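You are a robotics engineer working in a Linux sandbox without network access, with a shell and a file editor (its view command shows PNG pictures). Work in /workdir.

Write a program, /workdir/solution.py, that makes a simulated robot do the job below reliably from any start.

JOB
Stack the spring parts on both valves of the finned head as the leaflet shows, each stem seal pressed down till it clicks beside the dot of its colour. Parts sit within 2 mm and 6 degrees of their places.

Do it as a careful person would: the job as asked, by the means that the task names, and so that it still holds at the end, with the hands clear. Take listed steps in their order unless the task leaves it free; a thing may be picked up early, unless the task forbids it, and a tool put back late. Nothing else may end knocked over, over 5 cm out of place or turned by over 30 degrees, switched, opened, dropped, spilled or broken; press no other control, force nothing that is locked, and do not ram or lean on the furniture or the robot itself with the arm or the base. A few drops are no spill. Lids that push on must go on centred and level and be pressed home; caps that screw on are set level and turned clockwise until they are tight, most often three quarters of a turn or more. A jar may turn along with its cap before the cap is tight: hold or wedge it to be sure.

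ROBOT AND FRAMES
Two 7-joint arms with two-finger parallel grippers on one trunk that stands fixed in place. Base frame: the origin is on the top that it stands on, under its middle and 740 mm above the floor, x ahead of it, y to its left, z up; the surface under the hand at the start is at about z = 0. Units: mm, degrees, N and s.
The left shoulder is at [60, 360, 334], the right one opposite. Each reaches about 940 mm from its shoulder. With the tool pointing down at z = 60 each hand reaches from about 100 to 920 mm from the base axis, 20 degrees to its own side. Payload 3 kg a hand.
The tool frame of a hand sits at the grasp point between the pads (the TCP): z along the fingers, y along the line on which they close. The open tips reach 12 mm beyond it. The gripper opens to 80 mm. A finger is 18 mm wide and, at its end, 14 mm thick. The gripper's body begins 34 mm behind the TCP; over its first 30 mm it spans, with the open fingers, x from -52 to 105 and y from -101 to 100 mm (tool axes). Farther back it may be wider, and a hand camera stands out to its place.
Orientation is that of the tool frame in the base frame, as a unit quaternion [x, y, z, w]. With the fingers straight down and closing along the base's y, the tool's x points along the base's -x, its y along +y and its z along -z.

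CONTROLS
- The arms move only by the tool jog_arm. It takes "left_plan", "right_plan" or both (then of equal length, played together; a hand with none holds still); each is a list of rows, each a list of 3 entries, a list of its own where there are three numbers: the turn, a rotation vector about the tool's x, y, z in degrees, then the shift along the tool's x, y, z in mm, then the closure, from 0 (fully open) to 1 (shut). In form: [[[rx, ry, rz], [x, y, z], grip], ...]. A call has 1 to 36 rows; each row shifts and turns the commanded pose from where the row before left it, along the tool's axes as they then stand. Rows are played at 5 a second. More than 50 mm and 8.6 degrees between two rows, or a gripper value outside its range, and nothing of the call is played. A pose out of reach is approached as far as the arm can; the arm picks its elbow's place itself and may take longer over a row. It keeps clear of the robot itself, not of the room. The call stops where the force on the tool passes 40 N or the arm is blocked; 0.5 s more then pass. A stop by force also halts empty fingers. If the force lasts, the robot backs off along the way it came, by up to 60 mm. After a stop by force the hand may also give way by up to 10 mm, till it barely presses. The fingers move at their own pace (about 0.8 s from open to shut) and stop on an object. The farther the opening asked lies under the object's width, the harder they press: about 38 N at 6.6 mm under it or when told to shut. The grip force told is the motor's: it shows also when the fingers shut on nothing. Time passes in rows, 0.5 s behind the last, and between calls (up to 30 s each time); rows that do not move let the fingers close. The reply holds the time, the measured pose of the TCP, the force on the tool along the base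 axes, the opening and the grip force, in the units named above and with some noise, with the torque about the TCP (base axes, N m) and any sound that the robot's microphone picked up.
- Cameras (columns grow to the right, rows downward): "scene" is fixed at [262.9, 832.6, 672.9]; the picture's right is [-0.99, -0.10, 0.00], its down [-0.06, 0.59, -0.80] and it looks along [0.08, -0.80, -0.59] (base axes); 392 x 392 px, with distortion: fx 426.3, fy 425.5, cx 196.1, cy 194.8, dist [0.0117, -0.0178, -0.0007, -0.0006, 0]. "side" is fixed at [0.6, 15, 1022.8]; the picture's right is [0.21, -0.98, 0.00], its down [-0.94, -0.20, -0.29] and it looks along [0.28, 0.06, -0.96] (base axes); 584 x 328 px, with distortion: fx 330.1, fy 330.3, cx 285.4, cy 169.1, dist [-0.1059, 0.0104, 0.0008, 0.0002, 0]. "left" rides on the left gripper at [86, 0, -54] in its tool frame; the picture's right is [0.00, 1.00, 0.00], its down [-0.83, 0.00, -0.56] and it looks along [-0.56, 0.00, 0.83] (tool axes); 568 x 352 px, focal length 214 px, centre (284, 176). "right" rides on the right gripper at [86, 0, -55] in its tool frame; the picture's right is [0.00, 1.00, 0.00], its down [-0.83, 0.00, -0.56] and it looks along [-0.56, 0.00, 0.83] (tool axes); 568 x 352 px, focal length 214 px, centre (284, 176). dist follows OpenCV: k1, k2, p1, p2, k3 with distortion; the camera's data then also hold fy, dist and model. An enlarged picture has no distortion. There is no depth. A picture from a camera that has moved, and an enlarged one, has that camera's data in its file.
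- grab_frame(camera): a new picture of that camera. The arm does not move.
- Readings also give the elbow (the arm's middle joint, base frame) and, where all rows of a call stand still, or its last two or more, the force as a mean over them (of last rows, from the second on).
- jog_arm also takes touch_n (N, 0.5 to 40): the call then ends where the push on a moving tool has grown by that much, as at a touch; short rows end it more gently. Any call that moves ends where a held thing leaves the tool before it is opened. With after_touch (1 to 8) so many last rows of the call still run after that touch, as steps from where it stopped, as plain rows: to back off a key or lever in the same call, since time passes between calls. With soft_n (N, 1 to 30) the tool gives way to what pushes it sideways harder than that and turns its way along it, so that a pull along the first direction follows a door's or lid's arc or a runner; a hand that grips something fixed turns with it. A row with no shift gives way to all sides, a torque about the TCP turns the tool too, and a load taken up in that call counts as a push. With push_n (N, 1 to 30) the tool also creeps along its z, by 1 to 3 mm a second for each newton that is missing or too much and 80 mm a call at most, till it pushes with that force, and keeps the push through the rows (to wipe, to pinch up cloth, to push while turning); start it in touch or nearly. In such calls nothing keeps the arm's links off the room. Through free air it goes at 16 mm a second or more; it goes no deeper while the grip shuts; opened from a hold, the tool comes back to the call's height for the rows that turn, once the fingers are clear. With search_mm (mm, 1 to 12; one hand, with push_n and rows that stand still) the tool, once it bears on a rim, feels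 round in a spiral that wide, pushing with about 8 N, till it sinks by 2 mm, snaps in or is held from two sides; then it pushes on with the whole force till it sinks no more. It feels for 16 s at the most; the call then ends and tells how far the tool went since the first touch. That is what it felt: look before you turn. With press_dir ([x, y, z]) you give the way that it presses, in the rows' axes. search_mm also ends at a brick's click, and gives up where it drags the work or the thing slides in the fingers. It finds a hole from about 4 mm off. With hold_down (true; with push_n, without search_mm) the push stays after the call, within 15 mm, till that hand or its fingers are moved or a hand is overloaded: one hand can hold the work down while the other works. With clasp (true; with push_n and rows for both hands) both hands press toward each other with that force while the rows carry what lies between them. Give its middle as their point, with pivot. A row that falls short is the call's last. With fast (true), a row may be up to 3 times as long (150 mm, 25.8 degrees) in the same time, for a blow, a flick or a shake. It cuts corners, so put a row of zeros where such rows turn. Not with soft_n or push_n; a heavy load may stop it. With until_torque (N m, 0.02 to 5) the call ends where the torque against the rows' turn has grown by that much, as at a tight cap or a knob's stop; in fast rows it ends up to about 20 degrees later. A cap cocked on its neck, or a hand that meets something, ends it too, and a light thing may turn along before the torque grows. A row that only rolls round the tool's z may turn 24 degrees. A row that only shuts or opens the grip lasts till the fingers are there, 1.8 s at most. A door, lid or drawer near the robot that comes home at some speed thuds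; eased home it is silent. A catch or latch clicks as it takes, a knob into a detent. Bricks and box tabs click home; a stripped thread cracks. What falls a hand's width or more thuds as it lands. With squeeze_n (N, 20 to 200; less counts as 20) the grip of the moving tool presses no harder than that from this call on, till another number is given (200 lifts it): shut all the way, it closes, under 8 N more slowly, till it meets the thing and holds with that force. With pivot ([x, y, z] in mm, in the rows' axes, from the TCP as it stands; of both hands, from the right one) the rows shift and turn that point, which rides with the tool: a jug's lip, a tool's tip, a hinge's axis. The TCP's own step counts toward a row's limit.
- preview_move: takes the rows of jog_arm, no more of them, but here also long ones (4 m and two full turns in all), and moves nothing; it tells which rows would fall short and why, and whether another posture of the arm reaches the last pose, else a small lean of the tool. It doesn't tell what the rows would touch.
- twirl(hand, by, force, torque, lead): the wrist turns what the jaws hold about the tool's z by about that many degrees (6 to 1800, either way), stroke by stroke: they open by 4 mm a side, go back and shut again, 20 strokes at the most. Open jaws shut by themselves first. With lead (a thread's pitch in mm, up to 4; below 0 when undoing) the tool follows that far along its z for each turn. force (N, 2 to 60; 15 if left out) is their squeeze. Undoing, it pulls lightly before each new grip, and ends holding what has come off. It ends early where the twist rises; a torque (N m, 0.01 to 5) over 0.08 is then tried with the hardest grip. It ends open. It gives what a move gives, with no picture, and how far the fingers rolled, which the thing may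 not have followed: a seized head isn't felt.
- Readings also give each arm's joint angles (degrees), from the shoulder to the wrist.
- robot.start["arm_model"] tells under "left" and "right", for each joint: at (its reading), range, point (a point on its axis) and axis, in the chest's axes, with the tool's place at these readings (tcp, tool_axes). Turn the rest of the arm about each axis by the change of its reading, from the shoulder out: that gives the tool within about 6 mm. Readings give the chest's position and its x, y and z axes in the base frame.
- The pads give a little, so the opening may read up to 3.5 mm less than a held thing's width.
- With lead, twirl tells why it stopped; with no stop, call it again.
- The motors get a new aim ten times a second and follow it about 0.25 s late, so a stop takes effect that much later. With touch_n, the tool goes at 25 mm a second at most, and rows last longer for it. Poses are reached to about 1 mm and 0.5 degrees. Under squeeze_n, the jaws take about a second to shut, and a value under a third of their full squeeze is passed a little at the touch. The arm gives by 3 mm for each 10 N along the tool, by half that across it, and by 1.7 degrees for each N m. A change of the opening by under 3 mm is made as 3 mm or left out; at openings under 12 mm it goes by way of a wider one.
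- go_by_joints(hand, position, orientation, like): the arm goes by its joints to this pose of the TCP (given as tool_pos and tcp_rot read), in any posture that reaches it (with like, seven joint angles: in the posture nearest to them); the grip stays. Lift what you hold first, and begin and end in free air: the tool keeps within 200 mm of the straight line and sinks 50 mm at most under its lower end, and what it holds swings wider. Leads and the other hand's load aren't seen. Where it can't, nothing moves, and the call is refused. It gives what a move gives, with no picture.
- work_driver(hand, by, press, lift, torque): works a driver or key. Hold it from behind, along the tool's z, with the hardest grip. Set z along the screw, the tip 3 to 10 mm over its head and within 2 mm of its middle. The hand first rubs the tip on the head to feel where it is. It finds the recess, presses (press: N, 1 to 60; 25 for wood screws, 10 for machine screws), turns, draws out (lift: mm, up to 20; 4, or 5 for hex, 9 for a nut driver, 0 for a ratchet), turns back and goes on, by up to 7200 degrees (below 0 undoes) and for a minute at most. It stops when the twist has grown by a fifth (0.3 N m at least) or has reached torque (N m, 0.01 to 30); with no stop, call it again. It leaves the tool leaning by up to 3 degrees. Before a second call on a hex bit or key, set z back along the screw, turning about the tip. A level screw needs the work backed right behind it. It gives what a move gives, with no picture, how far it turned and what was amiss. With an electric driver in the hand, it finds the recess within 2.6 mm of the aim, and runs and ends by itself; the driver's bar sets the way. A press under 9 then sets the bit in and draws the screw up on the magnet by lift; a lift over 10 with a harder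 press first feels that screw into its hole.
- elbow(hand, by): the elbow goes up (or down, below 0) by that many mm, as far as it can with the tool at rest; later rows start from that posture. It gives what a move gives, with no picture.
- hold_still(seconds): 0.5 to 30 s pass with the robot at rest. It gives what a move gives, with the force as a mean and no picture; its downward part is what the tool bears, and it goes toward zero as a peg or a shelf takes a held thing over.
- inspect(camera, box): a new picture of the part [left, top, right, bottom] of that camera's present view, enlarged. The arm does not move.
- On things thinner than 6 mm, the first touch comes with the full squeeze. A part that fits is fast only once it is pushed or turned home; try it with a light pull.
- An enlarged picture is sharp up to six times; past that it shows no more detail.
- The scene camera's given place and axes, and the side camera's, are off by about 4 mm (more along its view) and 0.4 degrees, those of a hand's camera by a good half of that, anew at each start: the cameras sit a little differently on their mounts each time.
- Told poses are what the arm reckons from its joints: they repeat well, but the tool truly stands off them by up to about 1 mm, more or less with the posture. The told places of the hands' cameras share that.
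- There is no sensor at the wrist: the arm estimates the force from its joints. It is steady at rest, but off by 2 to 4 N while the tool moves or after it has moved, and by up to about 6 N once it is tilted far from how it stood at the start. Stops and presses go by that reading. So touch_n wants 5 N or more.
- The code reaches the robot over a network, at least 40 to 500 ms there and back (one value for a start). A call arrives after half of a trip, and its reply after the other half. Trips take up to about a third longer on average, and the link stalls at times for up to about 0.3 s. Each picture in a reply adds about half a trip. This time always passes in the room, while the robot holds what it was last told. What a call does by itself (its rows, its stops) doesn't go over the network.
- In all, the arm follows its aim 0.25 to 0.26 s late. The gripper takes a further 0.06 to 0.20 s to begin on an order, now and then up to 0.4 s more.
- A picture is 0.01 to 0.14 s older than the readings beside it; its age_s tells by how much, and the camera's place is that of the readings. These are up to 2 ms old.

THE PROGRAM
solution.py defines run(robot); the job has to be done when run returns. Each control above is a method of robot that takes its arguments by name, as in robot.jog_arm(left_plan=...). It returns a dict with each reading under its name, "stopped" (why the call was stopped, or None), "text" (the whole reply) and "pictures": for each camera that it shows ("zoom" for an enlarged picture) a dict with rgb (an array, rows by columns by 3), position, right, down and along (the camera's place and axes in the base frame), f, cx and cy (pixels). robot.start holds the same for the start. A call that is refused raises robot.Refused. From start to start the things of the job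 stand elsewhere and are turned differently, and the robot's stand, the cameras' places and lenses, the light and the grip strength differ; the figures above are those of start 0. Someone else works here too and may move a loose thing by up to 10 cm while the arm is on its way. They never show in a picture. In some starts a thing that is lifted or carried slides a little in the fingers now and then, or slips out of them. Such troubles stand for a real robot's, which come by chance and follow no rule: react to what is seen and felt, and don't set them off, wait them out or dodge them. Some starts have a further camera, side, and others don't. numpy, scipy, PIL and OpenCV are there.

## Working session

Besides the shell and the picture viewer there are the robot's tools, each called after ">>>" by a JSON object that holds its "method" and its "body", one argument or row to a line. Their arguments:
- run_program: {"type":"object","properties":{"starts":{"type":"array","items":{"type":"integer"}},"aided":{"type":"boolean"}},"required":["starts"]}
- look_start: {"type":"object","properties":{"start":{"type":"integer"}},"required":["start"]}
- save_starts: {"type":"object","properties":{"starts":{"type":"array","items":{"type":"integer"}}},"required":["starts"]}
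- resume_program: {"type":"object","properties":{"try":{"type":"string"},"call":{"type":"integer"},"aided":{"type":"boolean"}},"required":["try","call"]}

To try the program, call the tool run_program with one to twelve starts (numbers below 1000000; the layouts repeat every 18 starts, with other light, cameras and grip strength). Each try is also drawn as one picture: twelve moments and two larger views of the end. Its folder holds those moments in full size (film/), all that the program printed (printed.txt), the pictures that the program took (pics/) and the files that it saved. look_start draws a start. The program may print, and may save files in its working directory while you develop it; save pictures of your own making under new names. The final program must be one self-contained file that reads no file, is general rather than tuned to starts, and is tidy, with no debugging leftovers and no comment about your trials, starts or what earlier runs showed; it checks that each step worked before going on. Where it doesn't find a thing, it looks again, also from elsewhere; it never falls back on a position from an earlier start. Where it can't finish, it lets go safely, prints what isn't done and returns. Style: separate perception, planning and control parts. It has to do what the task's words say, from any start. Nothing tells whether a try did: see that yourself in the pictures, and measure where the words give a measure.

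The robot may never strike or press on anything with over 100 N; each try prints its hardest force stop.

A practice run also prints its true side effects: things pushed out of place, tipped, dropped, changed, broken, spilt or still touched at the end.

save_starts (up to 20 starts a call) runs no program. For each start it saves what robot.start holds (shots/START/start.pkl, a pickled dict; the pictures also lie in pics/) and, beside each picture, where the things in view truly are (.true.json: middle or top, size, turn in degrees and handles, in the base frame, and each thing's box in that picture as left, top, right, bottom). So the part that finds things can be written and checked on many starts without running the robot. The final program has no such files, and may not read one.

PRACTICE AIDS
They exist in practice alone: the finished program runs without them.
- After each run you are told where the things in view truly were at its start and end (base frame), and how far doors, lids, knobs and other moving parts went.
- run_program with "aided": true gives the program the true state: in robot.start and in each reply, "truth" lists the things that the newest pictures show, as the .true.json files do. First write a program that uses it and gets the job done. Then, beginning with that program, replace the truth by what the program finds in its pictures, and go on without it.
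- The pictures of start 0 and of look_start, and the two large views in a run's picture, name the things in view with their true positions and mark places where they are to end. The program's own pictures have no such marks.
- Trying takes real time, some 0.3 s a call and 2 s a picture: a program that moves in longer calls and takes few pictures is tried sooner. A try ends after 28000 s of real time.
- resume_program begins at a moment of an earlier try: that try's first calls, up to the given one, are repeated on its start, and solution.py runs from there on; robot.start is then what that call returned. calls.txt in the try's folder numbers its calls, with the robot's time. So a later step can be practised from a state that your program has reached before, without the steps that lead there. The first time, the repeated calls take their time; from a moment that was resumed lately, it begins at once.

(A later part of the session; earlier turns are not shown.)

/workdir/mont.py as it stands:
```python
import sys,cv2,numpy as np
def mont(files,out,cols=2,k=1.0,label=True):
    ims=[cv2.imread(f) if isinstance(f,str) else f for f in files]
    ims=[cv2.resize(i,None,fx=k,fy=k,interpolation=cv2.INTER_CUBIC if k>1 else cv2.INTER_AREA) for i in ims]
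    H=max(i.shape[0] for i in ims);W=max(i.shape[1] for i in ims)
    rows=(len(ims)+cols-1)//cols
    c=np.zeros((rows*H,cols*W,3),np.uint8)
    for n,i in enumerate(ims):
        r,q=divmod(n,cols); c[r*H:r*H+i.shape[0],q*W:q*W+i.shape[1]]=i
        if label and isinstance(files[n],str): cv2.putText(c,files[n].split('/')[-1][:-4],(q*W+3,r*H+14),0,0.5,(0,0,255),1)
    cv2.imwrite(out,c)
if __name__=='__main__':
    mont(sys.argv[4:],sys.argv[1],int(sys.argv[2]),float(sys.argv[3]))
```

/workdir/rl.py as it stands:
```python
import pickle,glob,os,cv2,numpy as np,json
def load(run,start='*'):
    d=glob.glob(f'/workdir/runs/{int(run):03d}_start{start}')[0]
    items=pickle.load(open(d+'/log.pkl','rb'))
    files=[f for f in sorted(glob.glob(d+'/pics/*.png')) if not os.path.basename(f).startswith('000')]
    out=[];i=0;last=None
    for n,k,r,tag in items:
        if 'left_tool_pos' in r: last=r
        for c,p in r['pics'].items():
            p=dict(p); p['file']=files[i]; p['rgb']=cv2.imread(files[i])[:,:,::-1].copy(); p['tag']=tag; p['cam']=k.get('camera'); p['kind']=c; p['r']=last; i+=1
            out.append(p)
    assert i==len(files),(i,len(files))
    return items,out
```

```bash
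cd /workdir; cat solution.py | tail -60; cat t_list.py; python3 t_list.py; cat shots/0/pics/*right*.true.json | head -c 5000; nproc; free -g
```

```text
            t=t+R@(s.pt[i]-Ri@s.pt[i]); R=R@Ri
        return R@s.tcp+t,R@s.R,np.array(P),np.array(Ax)
    def ik(s,p,R,q,fix=None,it=60):
        q=np.array(q,float)
        for _ in range(it):
            t,Q,P,Ax=s.fk(q)
            e=np.r_[(p-t)/300,Rot.from_matrix(R@Q.T).as_rotvec()]
            if np.linalg.norm(e)<1e-4: return q
            J=np.vstack([np.cross(Ax,t-P).T/300,Ax.T])
            if fix is not None: J[:,fix]=0
            dq=J.T@np.linalg.solve(J@J.T+1e-4*np.eye(6),e)
            dq*=min(1,0.3/np.abs(dq).max())
            q=np.clip(q+np.degrees(dq),s.lim[:,0],s.lim[:,1])
        return None
def gobj(a,h,k,q):
    p,R,_,_=k.fk(q)
    a.r=a.robot.go_by_joints(hand=h,position=list(p),orientation=list(Rot.from_matrix(R).as_quat()),like=list(q))
    print(h,'gobj',np.round(q),np.round(p),a.r[h+'_joint angles'],a.r['stopped'],a.r['time'])
class Log:
    def __init__(s,robot):
        s.robot=robot; s.start=robot.start; s.Refused=robot.Refused; s.items=[]; s.tag=''
    def __getattr__(s,n):
        f=getattr(s.robot,n)
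        def g(**k):
            r=f(**k)
            d={a:b for a,b in r.items() if a!='pictures'}
            d['pics']={c:{a:b for a,b in p.items() if a!='rgb'} for c,p in r['pictures'].items()}
            s.items.append((n,k,d,s.tag)); return r
        return g
    def save(s): pickle.dump(s.items,open('log.pkl','wb'))
def fine(a,h,p,R,n=2):
    for i in range(n): a.go(h,p,R)
def view(robot,a,h,tag,pts):
    robot.tag=tag
    pic=robot.grab_frame(camera=h)['pictures'][h]
    for P,k in pts: zoom(robot,h,pic,P,k)
def truth(robot,name,cam):
    r=robot.grab_frame(camera=cam)
    return [t for t in r['truth'] if t['name']==name]
def run(robot):
    a=A(robot)
    for h in ('left','right'):
        p,R=a.pose(h); a.go(h,[p[0],p[1],400],R)
    a.go('left',[500,380,500],down(0))
    h='right'
    f=open('res.txt','w')
    def tc():
        p=robot.grab_frame(camera=h)['pictures'][h]
        M=np.array([p['right'],p['down'],p['along']]).T
        an=np.arctan2(.5624,.8269); C=np.array([[0,1,0],[-np.cos(an),0,-np.sin(an)],[-np.sin(an),0,np.cos(an)]]).T
        R=M@C.T
        return p['position']-R@[85.6,0,-54.7],R
    for P,y in (([300,0,300],0),([300,0,150],0),([300,0,150],60),([300,0,150],120),([300,0,150],60),([260,200,150],60),([260,200,100],0),([260,200.5,100],0),([260.5,200.5,100],0),([260.5,200.5,95],0)):
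        P=np.array(P,float)
        a.go(h,P,down(y)); p1,R1=a.pose(h); c1,Q1=tc()
        a.r=robot.hold_still(seconds=1); p2,R2=a.pose(h); c2,Q2=tc()
        a.r=robot.hold_still(seconds=2); p3,R3=a.pose(h); c3,Q3=tc()
        e=lambda R:np.round(Rot.from_matrix(R@down(y).as_matrix().T).as_rotvec(degrees=True),2)
        print(P,y,'tool',np.round(p1-P,1),np.round(p2-P,1),np.round(p3-P,1),'cam',np.round(c1-P,1),np.round(c2-P,1),np.round(c3-P,1),e(R1.as_matrix()),e(Q1),e(Q3),file=f)
    f.close()
import pickle,json,glob,sys
import numpy as np
for s in range(18):
    st=pickle.load(open(f'shots/{s}/start.pkl','rb'))
    print('== ',s,list(st['pictures']), 'L',st['left_tool_pos'],st['left_tcp_rot'],'R',st['right_tool_pos'],st['right_tcp_rot'],st['chest position'], st['chest axes'][0])
    for c in ('scene','side'):
        if c in st['pictures']:
            p=st['pictures'][c]; print('   ',c,p['position'],p['along'],p['f'],p['rgb'].shape)
    th={}
    for f in glob.glob(f'shots/{s}/pics/*.true.json'):
        for t in json.load(open(f))['things']:
            th[(t['name'],tuple(t['centre']))]=t
    for k,t in sorted(th.items()):
        print('     ',t['name'],t['centre'],t['size'],t['yaw'],t['foot_top_z'])
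==  0 ['scene', 'right', 'left', 'side'] L [517.8, 428.1, 260.6] [0.0, 1.0, 0.0, 0.0] R [607.8, -38.7, 334.1] [0.001, 1.0, 0.0, 0.0] [-0.1, 0.0, 333.9] [1.0, -0.0004, 0.0]
    scene [262.9 832.6 672.9] [ 0.084  -0.7996 -0.5946] 426.3 (392, 392, 3)
    side [6.0000e-01 1.5000e+01 1.0228e+03] [ 0.2792  0.0601 -0.9583] 330.1 (328, 584, 3)
      finned head [193.0, 26.0, 54.0] [150.0, 120.0, 107.0] 162.0 [0.0, 107.0]
      green stem seal [222.0, 260.0, 11.0] [15.0, 15.0, 12.0] -90.0 [5.0, 17.0]
      inner spring [229.0, -141.0, 23.0] [22.0, 22.0, 35.0] -98.0 [5.0, 40.0]
      inner spring [285.0, -149.0, 23.0] [22.0, 22.0, 35.0] -98.0 [5.0, 40.0]
      outer spring [220.0, -210.0, 25.0] [30.0, 30.0, 40.0] -98.0 [5.0, 45.0]
      outer spring [275.0, -218.0, 25.0] [30.0, 30.0, 40.0] -98.0 [5.0, 45.0]
      red stem seal [278.0, 260.0, 11.0] [15.0, 15.0, 12.0] -90.0 [5.0, 17.0]
      seal tray [250.0, 260.0, 9.0] [180.0, 130.0, 18.0] -90.0 [0.0, 18.0]
      spring leaflet [516.0, 94.0, 133.0] [420.0, 193.0, 265.0] -73.0 [0.0, 265.0]
      spring retainer [222.0, 315.0, 16.0] [29.0, 29.0, 9.0] -90.0 [11.0, 20.0]
      spring retainer [278.0, 315.0, 16.0] [29.0, 29.0, 9.0] -90.0 [11.0, 20.0]
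      spring seat [222.0, 205.0, 16.0] [31.0, 31.0, 5.0] -90.0 [13.0, 18.0]
      spring seat [278.0, 205.0, 16.0] [31.0, 31.0, 5.0] -90.0 [13.0, 18.0]
==  1 ['scene', 'right', 'left', 'side'] L [612.3, 284.5, 359.5] [0.001, 1.0, 0.0, 0.0] R [530.9, -100.1, 356.5] [0.0, 1.0, 0.0, 0.0] [-0.0, -0.0, 334.1] [1.0, -0.0004, 0.0]
    scene [ 218.6 -747.   712.5] [ 0.0877  0.7862 -0.6117] 432.9 (392, 392, 3)
    side [   4.7   38.4 1040.1] [ 0.3738 -0.0198 -0.9273] 363.7 (328, 584, 3)
      finned head [283.0, -3.0, 54.0] [150.0, 120.0, 107.0] 54.0 [0.0, 107.0]
      green stem seal [272.0, 210.0, 11.0] [15.0, 15.0, 12.0] -90.0 [5.0, 17.0]
      inner spring [259.0, -226.0, 23.0] [22.0, 22.0, 35.0] -93.0 [5.0, 40.0]
      inner spring [315.0, -229.0, 23.0] [22.0, 22.0, 35.0] -93.0 [5.0, 40.0]
      outer spring [255.0, -295.0, 25.0] [30.0, 30.0, 40.0] -93.0 [5.0, 45.0]
      outer spring [311.0, -298.0, 25.0] [30.0, 30.0, 40.0] -93.0 [5.0, 45.0]
      red stem seal [328.0, 210.0, 11.0] [15.0, 15.0, 12.0] -90.0 [5.0, 17.0]
      spring leaflet [556.0, -34.0, 133.0] [420.0, 193.0, 265.0] -75.0 [0.0, 265.0]
      spring retainer [272.0, 265.0, 16.0] [29.0, 29.0, 9.0] -90.0 [11.0, 20.0]
      spring retainer [328.0, 265.0, 16.0] [29.0, 29.0, 9.0] -90.0 [11.0, 20.0]
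      spring seat [272.0, 155.0, 16.0] [31.0, 31.0, 5.0] -90.0 [13.0, 18.0]
      spring seat [328.0, 155.0, 16.0] [31.0, 31.0, 5.0] -90.0 [13.0, 18.0]
==  2 ['scene', 'right', 'left', 'side'] L [561.8, 387.9, 300.4] [0.001, 1.0, 0.0, 0.0] R [505.8, -148.7, 258.7] [0.001, 1.0, 0.0, 0.0] [0.0, -0.2, 334.2] [1.0, -0.0004, 0.0]
    scene [ -3.4 881.6 323.2] [ 0.5206 -0.833  -0.187 ] 497.9 (392, 392, 3)
    side [ 149.9   11.5 1091.5] [ 0.1089 -0.0048 -0.994 ] 419.3 (328, 584, 3)
      finned head [314.0, 0.0, 54.0] [150.0, 120.0, 107.0] -151.0 [0.0, 107.0]
      green stem seal [272.0, 210.0, 11.0] [15.0, 15.0, 12.0] -90.0 [5.0, 17.0]
      inner spring [270.0, -237.0, 23.0] [22.0, 22.0, 35.0] -80.0 [5.0, 40.0]
      inner spring [325.0, -227.0, 23.0] [22.0, 22.0, 35.0] -80.0 [5.0, 40.0]
      outer spring [282.0, -306.0, 25.0] [30.0, 30.0, 40.0] -80.0 [5.0, 45.0]
      outer spring [337.0, -296.0, 25.0] [30.0, 30.0, 40.0] -80.0 [5.0, 45.0]
      red stem seal [328.0, 210.0, 11.0] [15.0, 15.0, 12.0] -90.0 [5.0, 17.0]
      seal tray [300.0, 210.0, 9.0] [180.0, 130.0, 18.0] -90.0 [0.0, 18.0]
      spring leaflet [548.0, -49.0, 133.0] [420.0, 193.0, 265.0] -88.0 [0.0, 265.0]
      spring retainer [272.0, 265.0, 16.0] [29.0, 29.0, 9.0] -90.0 [11.0, 20.0]
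      spring retainer [328.0, 265.0, 16.0] [29.0, 29.0, 9.0] -90.0 [11.0, 20.0]
      spring seat [272.0, 155.0, 16.0] [31.0, 31.0, 5.0] -90.0 [13.0, 18.0]
      spring seat [328.0, 155.0, 16.0] [31.0, 31.0, 5.0] -90.0 [13.0, 18.0]
      spring tray [304.0, -267.0, 8.0] [180.0, 130.0, 15.0] -80.0 [0.0, 15.0]
==  3 ['scene', 'right', 'left', 'side'] L [590.0, 86.1, 309.9] [0.001, 1.0, 0.0, 0.0] R [464.6, -336.5, 340.5] [0.001, 1.0, 0.0, 0.0] [0.2, 0.1, 333.9] [1.0, -0.0004, 0.0]
    scene [-72.9 313.2 798.3] [ 0.4342 -0.509  -0.7432] 431.9 (392, 392, 3)
    side [-157.  -101.2 1275.8] [ 0.3756  0.0112 -0.9267] 419.3 (328, 584, 3)
      finned head [321.0, -95.0, 54.0] [150.0, 120.0, 107.0] -22.0 [0.0, 107.0]
      green stem seal [273.0, 110.0, 11.0] [15.0, 15.0, 12.0] -87.0 [5.0, 17.0]
      inner spring [270.0, -305.0, 23.0] [22.0, 22.0, 35.0] -76.0 [5.0, 40.0]
      inner spring [325.0, -292.0, 23.0] [22.0, 22.0, 35.0] -76.0 [5.0, 40.0]
      outer spring [287.0, -373.0, 25.0] [30.0, 30.0, 40.0] -76.0 [5.0, 45.0]
      outer spring [342.0, -360.0, 25.0] [30.0, 30.0, 40.0] -76.0 [5.0, 45.0]
      red stem seal [329.0, 112.0, 11.0] [15.0, 15.0, 12.0] -87.0 [5.0, 17.0]
      seal tray [301.0, 111.0, 9.0] [180.0, 130.0, 18.0] -87.0 [0.0, 18.0]
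      spring leaflet [561.0, -68.0, 133.0] [420.0, 193.0, 265.0] -80.0 [0.0, 265.0]
      spring retainer [271.0, 165.0, 16.0] [29.0, 29.0, 9.0] -87.0 [11.0, 20.0]
      spring retainer [327.0, 167.0, 16.0] [29.0, 29.0, 9.0] -87.0 [11.0, 20.0]
      spring seat [276.0, 55.0, 16.0] [31.0, 31.0, 5.0] -87.0 [13.0, 18.0]
      spring seat [332.0, 57.0, 16.0] [31.0, 31.0, 5.0] -87.0 [13.0, 18.0]
      spring tray [306.0, -332.0, 8.0] [180.0, 130.0, 15.0] -76.0 [0.0, 15.0]
==  4 ['scene', 'right', 'left', 'side'] L [493.5, 317.2, 299.8] [0.0, 1.0, 0.0, 0.0] R [629.6, -227.4, 331.1] [0.0, 1.0, 0.0, 0.0] [0.0, 0.2, 334.1] [1.0, 0.0, 0.0]
    scene [101.9 947.9 905.3] [ 0.2412 -0.7495 -0.6165] 523.8 (392, 392, 3)
    side [-1160.3  2228.2   591.5] [ 0.5424 -0.8249 -0.1591] 419.3 (328, 584, 3)
      finned head [261.0, -9.0, 54.0] [150.0, 120.0, 107.0] -10.0 [0.0, 107.0]
      green stem seal [272.0, 210.0, 11.0] [15.0, 15.0, 12.0] -90.0 [5.0, 17.0]
      inner spring [284.0, -232.0, 23.0] [22.0, 22.0, 35.0] -79.0 [5.0, 40.0]
      inner spring [339.0, -221.0, 23.0] [22.0, 22.0, 35.0] -79.0 [5.0, 40.0]
      outer spring [297.0, -301.0, 25.0] [30.0, 30.0, 40.0] -79.0 [5.0, 45.0]
      outer spring [352.0, -290.0, 25.0] [30.0, 30.0, 40.0] -79.0 [5.0, 45.0]
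      red stem seal [328.0, 210.0, 11.0] [15.0, 15.0, 12.0] -90.0 [5.0, 17.0]
      seal tray [300.0, 210.0, 9.0] [180.0, 130.0, 18.0] -90.0 [0.0, 18.0]
      spring leaflet [574.0, 79.0, 133.0] [420.0, 193.0, 265.0] -87.0 [0.0, 265.0]
      spring retainer [272.0, 265.0, 16.0] [29.0, 29.0, 9.0] -90.0 [11.0, 20.0]
      spring retainer [328.0, 265.0, 16.0] [29.0, 29.0, 9.0] -90.0 [11.0, 20.0]
      spring seat [272.0, 155.0, 16.0] [31.0, 31.0, 5.0] -90.0 [13.0, 18.0]
      spring seat [328.0, 155.0, 16.0] [31.0, 31.0, 5.0] -90.0 [13.0, 18.0]
==  5 ['scene', 'right', 'left', 'side'] L [514.2, 386.1, 268.1] [0.001, 1.0, 0.0, 0.0] R [554.8, -168.2, 315.8] [0.001, 1.0, 0.0, 0.0] [-0.1, 0.0, 333.9] [1.0, -0.0004, 0.0]
    scene [ 363.4 -521.4  828.8] [-0.1369  0.5377 -0.832 ] 496.5 (392, 392, 3)
    side [-44.8  -5.1 992.6] [ 0.3496  0.0451 -0.9358] 356.2 (328, 584, 3)
      finned head [310.0, 2.0, 54.0] [150.0, 120.0, 107.0] 107.0 [0.0, 107.0]
      green stem seal [272.0, 210.0, 11.0] [15.0, 15.0, 12.0] -90.0 [5.0, 17.0]
      inner spring [247.0, -188.0, 23.0] [22.0, 22.0, 35.0] -87.0 [5.0, 40.0]
      inner spring [303.0, -185.0, 23.0] [22.0, 22.0, 35.0] -87.0 [5.0, 40.0]
      outer spring [251.0, -258.0, 25.0] [30.0, 30.0, 40.0] -87.0 [5.0, 45.0]
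      outer spring [307.0, -255.0, 25.0] [30.0, 30.0, 40.0] -87.0 [5.0, 45.0]
      red stem seal [328.0, 210.0, 11.0] [15.0, 15.0, 12.0] -90.0 [5.0, 17.0]
      seal tray [300.0, 210.0, 9.0] [180.0, 130.0, 18.0] -90.0 [0.0, 18.0]
      spring leaflet [565.0, -86.0, 133.0] [420.0, 193.0, 265.0] -92.0 [0.0, 265.0]
      spring retainer [272.0, 265.0, 16.0] [29.0, 29.0, 9.0] -90.0 [11.0, 20.0]
      spring retainer [328.0, 265.0, 16.0] [29.0, 29.0, 9.0] -90.0 [11.0, 20.0]
      spring seat [272.0, 155.0, 16.0] [31.0, 31.0, 5.0] -90.0 [13.0, 18.0]
      spring seat [328.0, 155.0, 16.0] [31.0, 31.0, 5.0] -90.0 [13.0, 18.0]
      spring tray [277.0, -222.0, 8.0] [180.0, 130.0, 15.0] -87.0 [0.0, 15.0]
==  6 ['scene', 'right', 'left', 'side'] L [534.9, 263.1, 313.2] [0.0, 1.0, 0.0, 0.0] R [524.0, -196.1, 279.4] [0.0, 1.0, 0.0, 0.0] [0.1, -0.1, 333.9] [1.0, 0.0, 0.0]
    scene [252.9 666.9 707.5] [ 0.0947 -0.7575 -0.646 ] 387.8 (392, 392, 3)
    side [ -24.9  152.2 1011.5] [ 0.2938 -0.2791 -0.9142] 399.5 (328, 584, 3)
      finned head [309.0, -42.0, 54.0] [150.0, 120.0, 107.0] 90.0 [0.0, 107.0]
      green stem seal [222.0, 160.0, 11.0] [15.0, 15.0, 12.0] -90.0 [5.0, 17.0]
      inner spring [229.0, -308.0, 23.0] [22.0, 22.0, 35.0] -55.0 [5.0, 40.0]
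      inner spring [275.0, -275.0, 23.0] [22.0, 22.0, 35.0] -55.0 [5.0, 40.0]
      outer spring [270.0, -365.0, 25.0] [30.0, 30.0, 40.0] -55.0 [5.0, 45.0]
      outer spring [316.0, -333.0, 25.0] [30.0, 30.0, 40.0] -55.0 [5.0, 45.0]
      red stem seal [278.0, 160.0, 11.0] [15.0, 15.0, 12.0] -90.0 [5.0, 17.0]
      seal tray [250.0, 160.0, 9.0] [180.0, 130.0, 18.0] -90.0 [0.0, 18.0]
      spring leaflet [536.0, -36.0, 133.0] [420.0, 193.0, 265.0] -100.0 [0.0, 265.0]
      spring retainer [222.0, 215.0, 16.0] [29.0, 29.0, 9.0] -90.0 [11.0, 20.0]
      spring retainer [278.0, 215.0, 16.0] [29.0, 29.0, 9.0] -90.0 [11.0, 20.0]
      spring seat [222.0, 105.0, 16.0] [31.0, 31.0, 5.0] -90.0 [13.0, 18.0]
      spring seat [278.0, 105.0, 16.0] [31.0, 31.0, 5.0] -90.0 [13.0, 18.0]
      spring tray [272.0, -320.0, 8.0] [180.0, 130.0, 15.0] -55.0 [0.0, 15.0]
==  7 ['scene', 'right', 'left', 'side'] L [495.7, 144.4, 358.9] [0.0, 1.0, 0.0, -0.001] R [424.9, -306.1, 283.0] [0.003, 1.0, 0.001, 0.0] [-0.1, -0.0, 333.9] [1.0, -0.0004, 0.0]
    scene [ -25.2 -908.1  993.4] [ 0.3227  0.6573 -0.6811] 523.8 (392, 392, 3)
    side [178.1  76.1 998.9] [ 0.0336 -0.1914 -0.9809] 403.2 (328, 584, 3)
      finned head [282.0, -105.0, 54.0] [150.0, 120.0, 107.0] 3.0 [0.0, 107.0]
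      green stem seal [272.0, 110.0, 11.0] [15.0, 15.0, 12.0] -90.0 [5.0, 17.0]
      inner spring [260.0, -275.0, 23.0] [22.0, 22.0, 35.0] -94.0 [5.0, 40.0]
      inner spring [316.0, -279.0, 23.0] [22.0, 22.0, 35.0] -94.0 [5.0, 40.0]
      outer spring [255.0, -344.0, 25.0] [30.0, 30.0, 40.0] -94.0 [5.0, 45.0]
      outer spring [311.0, -348.0, 25.0] [30.0, 30.0, 40.0] -94.0 [5.0, 45.0]
      red stem seal [328.0, 110.0, 11.0] [15.0, 15.0, 12.0] -90.0 [5.0, 17.0]
      seal tray [300.0, 110.0, 9.0] [180.0, 130.0, 18.0] -90.0 [0.0, 18.0]
      spring leaflet [521.0, -174.0, 133.0] [420.0, 193.0, 265.0] -83.0 [0.0, 265.0]
      spring retainer [272.0, 165.0, 16.0] [29.0, 29.0, 9.0] -90.0 [11.0, 20.0]
      spring retainer [328.0, 165.0, 16.0] [29.0, 29.0, 9.0] -90.0 [11.0, 20.0]
      spring seat [272.0, 55.0, 16.0] [31.0, 31.0, 5.0] -90.0 [13.0, 18.0]
      spring seat [328.0, 55.0, 16.0] [31.0, 31.0, 5.0] -90.0 [13.0, 18.0]
      spring tray [285.0, -311.0, 8.0] [180.0, 130.0, 15.0] -94.0 [0.0, 15.0]
==  8 ['scene', 'right', 'left', 'side'] L [451.8, 363.0, 344.5] [0.0, 1.0, 0.0, 0.0] R [520.8, -140.8, 347.9] [0.0, 1.0, 0.0, 0.0] [-0.2, 0.1, 334.0] [1.0, -0.0004, 0.0]
    scene [ 362.  -656.2  651.9] [-0.0872  0.7729 -0.6285] 407.7 (392, 392, 3)
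    side [  40.6 -154.5  985.2] [ 0.2997  0.1878 -0.9353] 307.5 (328, 584, 3)
< truncated lines 210-217 >
... 130.0, 18.0] -90.0 [0.0, 18.0]
      spring leaflet [564.0, -18.0, 133.0] [420.0, 193.0, 265.0] -94.0 [0.0, 265.0]
      spring retainer [272.0, 265.0, 16.0] [29.0, 29.0, 9.0] -90.0 [11.0, 20.0]
      spring retainer [328.0, 265.0, 16.0] [29.0, 29.0, 9.0] -90.0 [11.0, 20.0]
      spring seat [272.0, 155.0, 16.0] [31.0, 31.0, 5.0] -90.0 [13.0, 18.0]
      spring seat [328.0, 155.0, 16.0] [31.0, 31.0, 5.0] -90.0 [13.0, 18.0]
      spring tray [279.0, -215.0, 8.0] [180.0, 130.0, 15.0] -93.0 [0.0, 15.0]
==  9 ['scene', 'right', 'left', 'side'] L [574.3, 74.8, 353.3] [0.001, 1.0, 0.0, 0.0] R [525.2, -364.4, 314.8] [0.0, 1.0, 0.0, 0.0] [0.0, 0.1, 334.0] [1.0, -0.0004, 0.0]
    scene [523.  571.9 629.5] [-0.3624 -0.725  -0.5857] 429.6 (392, 392, 3)
    side [  29.1 -112.4 1024.3] [ 0.1628  0.026  -0.9863] 378.2 (328, 584, 3)
      finned head [171.0, -98.0, 54.0] [150.0, 120.0, 107.0] -166.0 [0.0, 107.0]
      green stem seal [222.0, 110.0, 11.0] [15.0, 15.0, 12.0] -90.0 [5.0, 17.0]
      inner spring [225.0, -312.0, 23.0] [22.0, 22.0, 35.0] -101.0 [5.0, 40.0]
      inner spring [280.0, -323.0, 23.0] [22.0, 22.0, 35.0] -101.0 [5.0, 40.0]
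      outer spring [212.0, -381.0, 25.0] [30.0, 30.0, 40.0] -101.0 [5.0, 45.0]
      outer spring [267.0, -392.0, 25.0] [30.0, 30.0, 40.0] -101.0 [5.0, 45.0]
      red stem seal [278.0, 110.0, 11.0] [15.0, 15.0, 12.0] -90.0 [5.0, 17.0]
      spring leaflet [541.0, -98.0, 133.0] [420.0, 193.0, 265.0] -86.0 [0.0, 265.0]
      spring retainer [222.0, 165.0, 16.0] [29.0, 29.0, 9.0] -90.0 [11.0, 20.0]
      spring retainer [278.0, 165.0, 16.0] [29.0, 29.0, 9.0] -90.0 [11.0, 20.0]
      spring seat [222.0, 55.0, 16.0] [31.0, 31.0, 5.0] -90.0 [13.0, 18.0]
      spring seat [278.0, 55.0, 16.0] [31.0, 31.0, 5.0] -90.0 [13.0, 18.0]
      spring tray [246.0, -352.0, 8.0] [180.0, 130.0, 15.0] -101.0 [0.0, 15.0]
==  10 ['scene', 'right', 'left', 'side'] L [550.0, 306.5, 279.9] [0.001, 1.0, 0.0, 0.0] R [460.3, -154.3, 322.2] [0.0, 1.0, 0.001, 0.0] [-0.1, 0.0, 333.9] [1.0, -0.0004, 0.0]
    scene [ 125.5 -849.7  321.8] [ 0.1161  0.9719 -0.2046] 399.1 (392, 392, 3)
    side [ 193.1  105.2 1061. ] [-0.036  -0.1253 -0.9915] 342.4 (328, 584, 3)
      finned head [306.0, -11.0, 54.0] [150.0, 120.0, 107.0] 73.0 [0.0, 107.0]
      green stem seal [222.0, 210.0, 11.0] [15.0, 15.0, 12.0] -90.0 [5.0, 17.0]
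      inner spring [221.0, -211.0, 23.0] [22.0, 22.0, 35.0] -80.0 [5.0, 40.0]
      inner spring [276.0, -201.0, 23.0] [22.0, 22.0, 35.0] -80.0 [5.0, 40.0]
      outer spring [233.0, -280.0, 25.0] [30.0, 30.0, 40.0] -80.0 [5.0, 45.0]
      outer spring [288.0, -270.0, 25.0] [30.0, 30.0, 40.0] -80.0 [5.0, 45.0]
      red stem seal [278.0, 210.0, 11.0] [15.0, 15.0, 12.0] -90.0 [5.0, 17.0]
      seal tray [250.0, 210.0, 9.0] [180.0, 130.0, 18.0] -90.0 [0.0, 18.0]
      spring leaflet [528.0, -74.0, 133.0] [420.0, 193.0, 265.0] -81.0 [0.0, 265.0]
      spring retainer [222.0, 265.0, 16.0] [29.0, 29.0, 9.0] -90.0 [11.0, 20.0]
      spring retainer [278.0, 265.0, 16.0] [29.0, 29.0, 9.0] -90.0 [11.0, 20.0]
      spring seat [222.0, 155.0, 16.0] [31.0, 31.0, 5.0] -90.0 [13.0, 18.0]
      spring seat [278.0, 155.0, 16.0] [31.0, 31.0, 5.0] -90.0 [13.0, 18.0]
      spring tray [255.0, -240.0, 8.0] [180.0, 130.0, 15.0] -80.0 [0.0, 15.0]
==  11 ['scene', 'right', 'left', 'side'] L [521.9, 325.7, 317.8] [0.0, 1.0, 0.0, -0.001] R [532.0, -192.4, 354.2] [0.0, 1.0, 0.0, 0.0] [0.0, 0.1, 334.1] [1.0, 0.0, 0.0]
    scene [ 335.5 -518.6  877.3] [-0.0972  0.4839 -0.8697] 523.8 (392, 392, 3)
    side [ -29.4   61.2 1003.2] [ 0.4198 -0.0862 -0.9035] 393.9 (328, 584, 3)
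      finned head [326.0, -25.0, 54.0] [150.0, 120.0, 107.0] 31.0 [0.0, 107.0]
      green stem seal [263.0, 212.0, 11.0] [15.0, 15.0, 12.0] -92.0 [5.0, 17.0]
      inner spring [272.0, -199.0, 23.0] [22.0, 22.0, 35.0] -110.0 [5.0, 40.0]
      inner spring [325.0, -218.0, 23.0] [22.0, 22.0, 35.0] -110.0 [5.0, 40.0]
      outer spring [249.0, -265.0, 25.0] [30.0, 30.0, 40.0] -110.0 [5.0, 45.0]
      outer spring [301.0, -284.0, 25.0] [30.0, 30.0, 40.0] -110.0 [5.0, 45.0]
      red stem seal [319.0, 210.0, 11.0] [15.0, 15.0, 12.0] -92.0 [5.0, 17.0]
      seal tray [291.0, 211.0, 9.0] [180.0, 130.0, 18.0] -92.0 [0.0, 18.0]
      spring leaflet [561.0, 57.0, 133.0] [420.0, 193.0, 265.0] -87.0 [0.0, 265.0]
      spring retainer [265.0, 267.0, 16.0] [29.0, 29.0, 9.0] -92.0 [11.0, 20.0]
      spring retainer [321.0, 265.0, 16.0] [29.0, 29.0, 9.0] -92.0 [11.0, 20.0]
      spring seat [261.0, 157.0, 16.0] [31.0, 31.0, 5.0] -92.0 [13.0, 18.0]
      spring seat [317.0, 155.0, 16.0] [31.0, 31.0, 5.0] -92.0 [13.0, 18.0]
      spring tray [287.0, -242.0, 8.0] [180.0, 130.0, 15.0] -110.0 [0.0, 15.0]
==  12 ['scene', 'right', 'left', 'side'] L [526.8, 123.7, 296.7] [0.0, 1.0, 0.0, 0.0] R [567.2, -345.0, 310.2] [0.0, 1.0, 0.0, 0.001] [-0.0, -0.1, 334.1] [1.0, 0.0, 0.0]
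    scene [ 153.  -780.1  675.6] [ 0.2431  0.7294 -0.6395] 383.9 (392, 392, 3)
    side [ 169.1  -90.  1018.6] [ 0.1352  0.0245 -0.9905] 325.7 (328, 584, 3)
      finned head [250.0, -101.0, 54.0] [150.0, 120.0, 107.0] -12.0 [0.0, 107.0]
      green stem seal [270.0, 109.0, 11.0] [15.0, 15.0, 12.0] -87.0 [5.0, 17.0]
      inner spring [270.0, -311.0, 23.0] [22.0, 22.0, 35.0] -103.0 [5.0, 40.0]
      inner spring [325.0, -324.0, 23.0] [22.0, 22.0, 35.0] -103.0 [5.0, 40.0]
      outer spring [255.0, -380.0, 25.0] [30.0, 30.0, 40.0] -103.0 [5.0, 45.0]
      outer spring [309.0, -392.0, 25.0] [30.0, 30.0, 40.0] -103.0 [5.0, 45.0]
      red stem seal [326.0, 113.0, 11.0] [15.0, 15.0, 12.0] -87.0 [5.0, 17.0]
      seal tray [298.0, 111.0, 9.0] [180.0, 130.0, 18.0] -87.0 [0.0, 18.0]
      spring leaflet [569.0, -214.0, 133.0] [420.0, 193.0, 265.0] -88.0 [0.0, 265.0]
      spring retainer [267.0, 164.0, 16.0] [29.0, 29.0, 9.0] -87.0 [11.0, 20.0]
      spring retainer [323.0, 167.0, 16.0] [29.0, 29.0, 9.0] -87.0 [11.0, 20.0]
      spring seat [273.0, 54.0, 16.0] [31.0, 31.0, 5.0] -87.0 [13.0, 18.0]
      spring seat [329.0, 58.0, 16.0] [31.0, 31.0, 5.0] -87.0 [13.0, 18.0]
      spring tray [290.0, -352.0, 8.0] [180.0, 130.0, 15.0] -103.0 [0.0, 15.0]
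==  13 ['scene', 'right', 'left', 'side'] L [559.4, 290.1, 277.4] [0.0, 1.0, 0.0, 0.0] R [600.3, -117.7, 342.0] [0.001, 1.0, 0.0, 0.0] [0.1, 0.1, 334.0] [1.0, -0.0004, 0.0]
    scene [-104.9    4.3  885.2] [ 0.3477  0.0268 -0.9372] 186.8 (392, 392, 3)
    side [ 178.1   -3.8 1059.6] [-0.0397  0.0334 -0.9987] 304.1 (328, 584, 3)
      finned head [185.0, -19.0, 54.0] [150.0, 120.0, 107.0] -90.0 [0.0, 107.0]
      inner spring [199.0, -207.0, 23.0] [22.0, 22.0, 35.0] -92.0 [5.0, 40.0]
      inner spring [255.0, -210.0, 23.0] [22.0, 22.0, 35.0] -92.0 [5.0, 40.0]
      outer spring [196.0, -277.0, 25.0] [30.0, 30.0, 40.0] -92.0 [5.0, 45.0]
      outer spring [252.0, -280.0, 25.0] [30.0, 30.0, 40.0] -92.0 [5.0, 45.0]
      seal tray [250.0, 210.0, 9.0] [180.0, 130.0, 18.0] -90.0 [0.0, 18.0]
      spring leaflet [477.0, -84.0, 133.0] [420.0, 193.0, 265.0] -84.0 [0.0, 265.0]
      spring retainer [222.0, 265.0, 16.0] [29.0, 29.0, 9.0] -90.0 [11.0, 20.0]
      spring retainer [278.0, 265.0, 16.0] [29.0, 29.0, 9.0] -90.0 [11.0, 20.0]
      spring seat [222.0, 155.0, 16.0] [31.0, 31.0, 5.0] -90.0 [13.0, 18.0]
      spring seat [278.0, 155.0, 16.0] [31.0, 31.0, 5.0] -90.0 [13.0, 18.0]
==  14 ['scene', 'right', 'left', 'side'] L [497.9, 392.3, 325.9] [-0.002, 1.0, 0.0, 0.0] R [553.0, -28.2, 281.5] [0.0, 1.0, 0.0, 0.0] [0.0, -0.2, 334.2] [1.0, 0.0, 0.0]
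    scene [115.8 716.3 777.3] [ 0.2396 -0.6695 -0.7031] 377.8 (392, 392, 3)
    side [ -27.9  -18.7 1039.7] [ 0.3143  0.0742 -0.9464] 329.9 (328, 584, 3)
      finned head [185.0, 61.0, 54.0] [150.0, 120.0, 107.0] 74.0 [0.0, 107.0]
      green stem seal [229.0, 261.0, 11.0] [15.0, 15.0, 12.0] -91.0 [5.0, 17.0]
      inner spring [232.0, -202.0, 23.0] [22.0, 22.0, 35.0] -59.0 [5.0, 40.0]
      inner spring [280.0, -174.0, 23.0] [22.0, 22.0, 35.0] -59.0 [5.0, 40.0]
      outer spring [267.0, -262.0, 25.0] [30.0, 30.0, 40.0] -59.0 [5.0, 45.0]
      outer spring [315.0, -234.0, 25.0] [30.0, 30.0, 40.0] -59.0 [5.0, 45.0]
      red stem seal [285.0, 260.0, 11.0] [15.0, 15.0, 12.0] -91.0 [5.0, 17.0]
      seal tray [257.0, 261.0, 9.0] [180.0, 130.0, 18.0] -91.0 [0.0, 18.0]
      spring leaflet [515.0, 98.0, 133.0] [420.0, 193.0, 265.0] -87.0 [0.0, 265.0]
      spring retainer [230.0, 316.0, 16.0] [29.0, 29.0, 9.0] -91.0 [11.0, 20.0]
      spring retainer [286.0, 315.0, 16.0] [29.0, 29.0, 9.0] -91.0 [11.0, 20.0]
      spring seat [227.0, 206.0, 16.0] [31.0, 31.0, 5.0] -91.0 [13.0, 18.0]
      spring seat [283.0, 205.0, 16.0] [31.0, 31.0, 5.0] -91.0 [13.0, 18.0]
      spring tray [273.0, -218.0, 8.0] [180.0, 130.0, 15.0] -59.0 [0.0, 15.0]
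==  15 ['scene', 'right', 'left', 'side'] L [634.9, 201.7, 272.7] [0.0, 1.0, 0.0, 0.0] R [614.9, -326.9, 305.8] [0.0, 1.0, 0.0, 0.0] [-0.1, -0.0, 334.2] [1.0, 0.0, 0.0]
    scene [-99.  -12.4 890.8] [ 0.4275 -0.0864 -0.8999] 185.8 (392, 392, 3)
    side [ 290.5  109.3 1031.8] [-0.0748 -0.1464 -0.9864] 384.8 (328, 584, 3)
      finned head [330.0, -39.0, 54.0] [150.0, 120.0, 107.0] -175.0 [0.0, 107.0]
      inner spring [284.0, -267.0, 23.0] [22.0, 22.0, 35.0] -78.0 [5.0, 40.0]
      inner spring [339.0, -255.0, 23.0] [22.0, 22.0, 35.0] -78.0 [5.0, 40.0]
      outer spring [299.0, -336.0, 25.0] [30.0, 30.0, 40.0] -78.0 [5.0, 45.0]
      outer spring [354.0, -324.0, 25.0] [30.0, 30.0, 40.0] -78.0 [5.0, 45.0]
      seal tray [303.0, 157.0, 9.0] [180.0, 130.0, 18.0] -81.0 [0.0, 18.0]
      spring leaflet [539.0, -65.0, 133.0] [420.0, 193.0, 265.0] -93.0 [0.0, 265.0]
      spring retainer [267.0, 207.0, 16.0] [29.0, 29.0, 9.0] -81.0 [11.0, 20.0]
      spring retainer [322.0, 215.0, 16.0] [29.0, 29.0, 9.0] -81.0 [11.0, 20.0]
      spring seat [283.0, 98.0, 16.0] [31.0, 31.0, 5.0] -81.0 [13.0, 18.0]
      spring seat [339.0, 107.0, 16.0] [31.0, 31.0, 5.0] -81.0 [13.0, 18.0]
      spring tray [319.0, -296.0, 8.0] [180.0, 130.0, 15.0] -78.0 [0.0, 15.0]
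==  16 ['scene', 'right', 'left', 'side'] L [556.5, 376.2, 271.1] [0.0, 1.0, 0.0, 0.0] R [546.2, -190.8, 260.6] [0.0, 1.0, 0.0, 0.001] [0.1, 0.0, 334.0] [1.0, 0.0, 0.0]
    scene [ 31.  690.2 735.7] [ 0.444  -0.6118 -0.6547] 460.6 (392, 392, 3)
    side [  57.1   87.2 1055.3] [ 0.2464 -0.1386 -0.9592] 419.3 (328, 584, 3)
      finned head [335.0, -38.0, 54.0] [150.0, 120.0, 107.0] -170.0 [0.0, 107.0]
      green stem seal [268.0, 202.0, 11.0] [15.0, 15.0, 12.0] -80.0 [5.0, 17.0]
      inner spring [275.0, -236.0, 23.0] [22.0, 22.0, 35.0] -69.0 [5.0, 40.0]
      inner spring [327.0, -215.0, 23.0] [22.0, 22.0, 35.0] -69.0 [5.0, 40.0]
      outer spring [300.0, -301.0, 25.0] [30.0, 30.0, 40.0] -69.0 [5.0, 45.0]
      outer spring [352.0, -280.0, 25.0] [30.0, 30.0, 40.0] -69.0 [5.0, 45.0]
      red stem seal [323.0, 212.0, 11.0] [15.0, 15.0, 12.0] -80.0 [5.0, 17.0]
      seal tray [296.0, 207.0, 9.0] [180.0, 130.0, 18.0] -80.0 [0.0, 18.0]
      spring leaflet [572.0, 51.0, 133.0] [420.0, 193.0, 265.0] -89.0 [0.0, 265.0]
      spring retainer [258.0, 256.0, 16.0] [29.0, 29.0, 9.0] -80.0 [11.0, 20.0]
      spring retainer [313.0, 266.0, 16.0] [29.0, 29.0, 9.0] -80.0 [11.0, 20.0]
      spring seat [278.0, 148.0, 16.0] [31.0, 31.0, 5.0] -80.0 [13.0, 18.0]
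      spring seat [333.0, 158.0, 16.0] [31.0, 31.0, 5.0] -80.0 [13.0, 18.0]
      spring tray [313.0, -258.0, 8.0] [180.0, 130.0, 15.0] -69.0 [0.0, 15.0]
==  17 ['scene', 'right', 'left', 'side'] L [517.3, 145.3, 339.0] [0.0, 1.0, 0.0, 0.0] R [490.7, -352.2, 323.0] [0.0, 1.0, 0.0, 0.0] [-0.1, 0.2, 334.2] [1.0, -0.0004, 0.0]
    scene [ 1.000e-01 -6.590e+02  7.923e+02] [ 0.3849  0.5162 -0.7651] 507.3 (392, 392, 3)
    side [-15.4 -35.  993.7] [ 0.2649 -0.0391 -0.9635] 419.3 (328, 584, 3)
      finned head [263.0, -110.0, 54.0] [150.0, 120.0, 107.0] 152.0 [0.0, 107.0]
      green stem seal [222.0, 110.0, 11.0] [15.0, 15.0, 12.0] -90.0 [5.0, 17.0]
      inner spring [238.0, -325.0, 23.0] [22.0, 22.0, 35.0] -68.0 [5.0, 40.0]
      inner spring [290.0, -304.0, 23.0] [22.0, 22.0, 35.0] -68.0 [5.0, 40.0]
      outer spring [264.0, -390.0, 25.0] [30.0, 30.0, 40.0] -68.0 [5.0, 45.0]
      outer spring [316.0, -369.0, 25.0] [30.0, 30.0, 40.0] -68.0 [5.0, 45.0]
      red stem seal [278.0, 110.0, 11.0] [15.0, 15.0, 12.0] -90.0 [5.0, 17.0]
      seal tray [250.0, 110.0, 9.0] [180.0, 130.0, 18.0] -90.0 [0.0, 18.0]
      spring leaflet [495.0, -97.0, 133.0] [420.0, 193.0, 265.0] -87.0 [0.0, 265.0]
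      spring retainer [222.0, 165.0, 16.0] [29.0, 29.0, 9.0] -90.0 [11.0, 20.0]
      spring retainer [278.0, 165.0, 16.0] [29.0, 29.0, 9.0] -90.0 [11.0, 20.0]
      spring seat [222.0, 55.0, 16.0] [31.0, 31.0, 5.0] -90.0 [13.0, 18.0]
      spring seat [278.0, 55.0, 16.0] [31.0, 31.0, 5.0] -90.0 [13.0, 18.0]
      spring tray [277.0, -347.0, 8.0] [180.0, 130.0, 15.0] -68.0 [0.0, 15.0]
{"time_s": 0.0, "things": [{"name": "finned head", "centre": [193.0, 26.0, 54.0], "size": [150.0, 120.0, 107.0], "yaw": 162.0, "tilt": 0, "foot_top_z": [0.0, 107.0]}, {"name": "spring seat", "centre": [222.0, 205.0, 16.0], "size": [31.0, 31.0, 5.0], "yaw": -90.0, "tilt": 0, "foot_top_z": [13.0, 18.0]}, {"name": "inner spring", "centre": [229.0, -141.0, 23.0], "size": [22.0, 22.0, 35.0], "yaw": -98.0, "tilt": 0, "foot_top_z": [5.0, 40.0]}, {"name": "outer spring", "centre": [220.0, -210.0, 25.0], "size": [30.0, 30.0, 40.0], "yaw": -98.0, "tilt": 0, "foot_top_z": [5.0, 45.0]}, {"name": "spring retainer", "centre": [222.0, 315.0, 16.0], "size": [29.0, 29.0, 9.0], "yaw": -90.0, "tilt": 0, "foot_top_z": [11.0, 20.0]}, {"name": "spring seat", "centre": [278.0, 205.0, 16.0], "size": [31.0, 31.0, 5.0], "yaw": -90.0, "tilt": 0, "foot_top_z": [13.0, 18.0]}, {"name": "inner spring", "centre": [285.0, -149.0, 23.0], "size": [22.0, 22.0, 35.0], "yaw": -98.0, "tilt": 0, "foot_top_z": [5.0, 40.0]}, {"name": "outer spring", "centre": [275.0, -218.0, 25.0], "size": [30.0, 30.0, 40.0], "yaw": -98.0, "tilt": 0, "foot_top_z": [5.0, 45.0]}, {"name": "spring retainer", "centre": [278.0, 315.0, 16.0], "size": [29.0, 29.0, 9.0], "yaw": -90.0, "tilt": 0, "foot_top_z": [11.0, 20.0]}, {"name": "green stem seal", "centre": [222.0, 260.0, 11.0], "size": [15.0, 15.0, 12.0], "yaw": -90.0, "tilt": 0, "foot_top_z": [5.0, 17.0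]}, {"name": "red stem seal", "centre": [278.0, 260.0, 11.0], "size": [15.0, 15.0, 12.0], "yaw": -90.0, "tilt": 0, "foot_top_z": [5.0, 17.0]}, {"name": "spring leaflet", "centre": [516.0, 94.0, 133.0], "size": [420.0, 193.0, 265.0], "yaw": -73.0, "tilt": 0, "foot_top_z": [0.0, 265.0], "box": [214, 0, 568, 201]}, {"name": "seal tray", "centre": [250.0, 260.0, 9.0], "size": [180.0, 130.0, 18.0], "yaw": -90.0, "tilt": 0, "foot_top_z": [0.0, 18.0]}]}2
               total        used        free      shared  buff/cache   available
Mem:               3           0           3           0           0           3
Swap:              0           0           0
```

```bash
cd /workdir; ls v | head -100; ls runs/007_start1/pics | head -80; ls runs/009_start3/pics; ls runs/002_start0/pics
```

```text
a.png
m_scene0.png
m_scene1.png
m_side0.png
m_side1.png
000_left.json
000_left.png
000_right.json
000_right.png
000_scene.json
000_scene.png
000_side.json
000_side.png
009_right.json
009_right.png
010_zoom.json
010_zoom.png
011_zoom.json
011_zoom.png
012_zoom.json
012_zoom.png
015_right.json
015_right.png
016_zoom.json
016_zoom.png
017_zoom.json
017_zoom.png
018_zoom.json
018_zoom.png
020_right.json
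020_right.png
021_zoom.json
021_zoom.png
022_zoom.json
022_zoom.png
023_zoom.json
023_zoom.png
026_right.json
026_right.png
027_zoom.json
027_zoom.png
028_zoom.json
028_zoom.png
029_zoom.json
029_zoom.png
031_right.json
031_right.png
032_zoom.json
032_zoom.png
033_zoom.json
033_zoom.png
034_zoom.json
034_zoom.png
038_right.json
038_right.png
039_zoom.json
039_zoom.png
043_right.json
043_right.png
044_zoom.json
044_zoom.png
046_right.json
046_right.png
047_zoom.json
047_zoom.png
052_right.json
052_right.png
053_zoom.json
053_zoom.png
055_right.json
055_right.png
056_zoom.json
056_zoom.png
061_right.json
061_right.png
062_zoom.json
062_zoom.png
064_right.json
064_right.png
065_zoom.json
065_zoom.png
075_left.json
075_left.png
076_zoom.json
076_zoom.png
000_left.json
000_left.png
000_right.json
000_right.png
000_scene.json
000_scene.png
000_side.json
000_side.png
007_right.json
007_right.png
008_zoom.json
008_zoom.png
009_zoom.json
009_zoom.png
012_right.json
012_right.png
014_right.json
014_right.png
015_zoom.json
015_zoom.png
018_right.json
018_right.png
019_zoom.json
019_zoom.png
021_right.json
021_right.png
022_zoom.json
022_zoom.png
025_right.json
025_right.png
026_zoom.json
026_zoom.png
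030_zoom.json
030_zoom.png
031_zoom.json
031_zoom.png
033_zoom.json
033_zoom.png
036_zoom.json
036_zoom.png
043_left.json
043_left.png
046_left.json
046_left.png
048_left.json
048_left.png
049_zoom.json
049_zoom.png
052_left.json
052_left.png
053_zoom.json
053_zoom.png
055_left.json
055_left.png
056_zoom.json
056_zoom.png
059_left.json
059_left.png
060_zoom.json
060_zoom.png
064_zoom.json
064_zoom.png
065_zoom.json
065_zoom.png
067_zoom.json
067_zoom.png
070_zoom.json
070_zoom.png
000_left.json
000_left.png
000_right.json
000_right.png
000_scene.json
000_scene.png
000_side.json
000_side.png
001_zoom.json
001_zoom.png
002_zoom.json
002_zoom.png
003_zoom.json
003_zoom.png
004_zoom.json
004_zoom.png
005_zoom.json
005_zoom.png
006_zoom.json
006_zoom.png
007_zoom.json
007_zoom.png
008_zoom.json
008_zoom.png
```

View /workdir/start0/pics/000_scene.png

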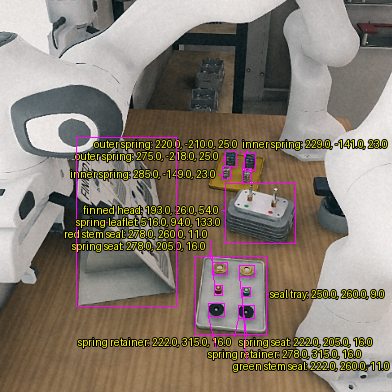

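```bash
cd /workdir; python3 mont.py v/a.png 2 1.2 runs/002_start0/pics/00[1-8]_zoom.png; cat > /tmp/a.py <<E
from rl import *
from mont import mont
it,P=load(7)
for i,p in enumerate(P): print(i,p['tag'],p['kind'],p['f'],np.round(p['position']),p['file'][-14:])
E
PYTHONPATH=. python3 /tmp/a.py
```

```text
Traceback (most recent call last):
  File "/tmp/a.py", line 1, in <module>
    from rl import *
  File "/workdir/rl.py", line 1, in <module>
    import pickle,glob,os,cv2,numpy as np,json
ModuleNotFoundError: No module named 'cv2'
```

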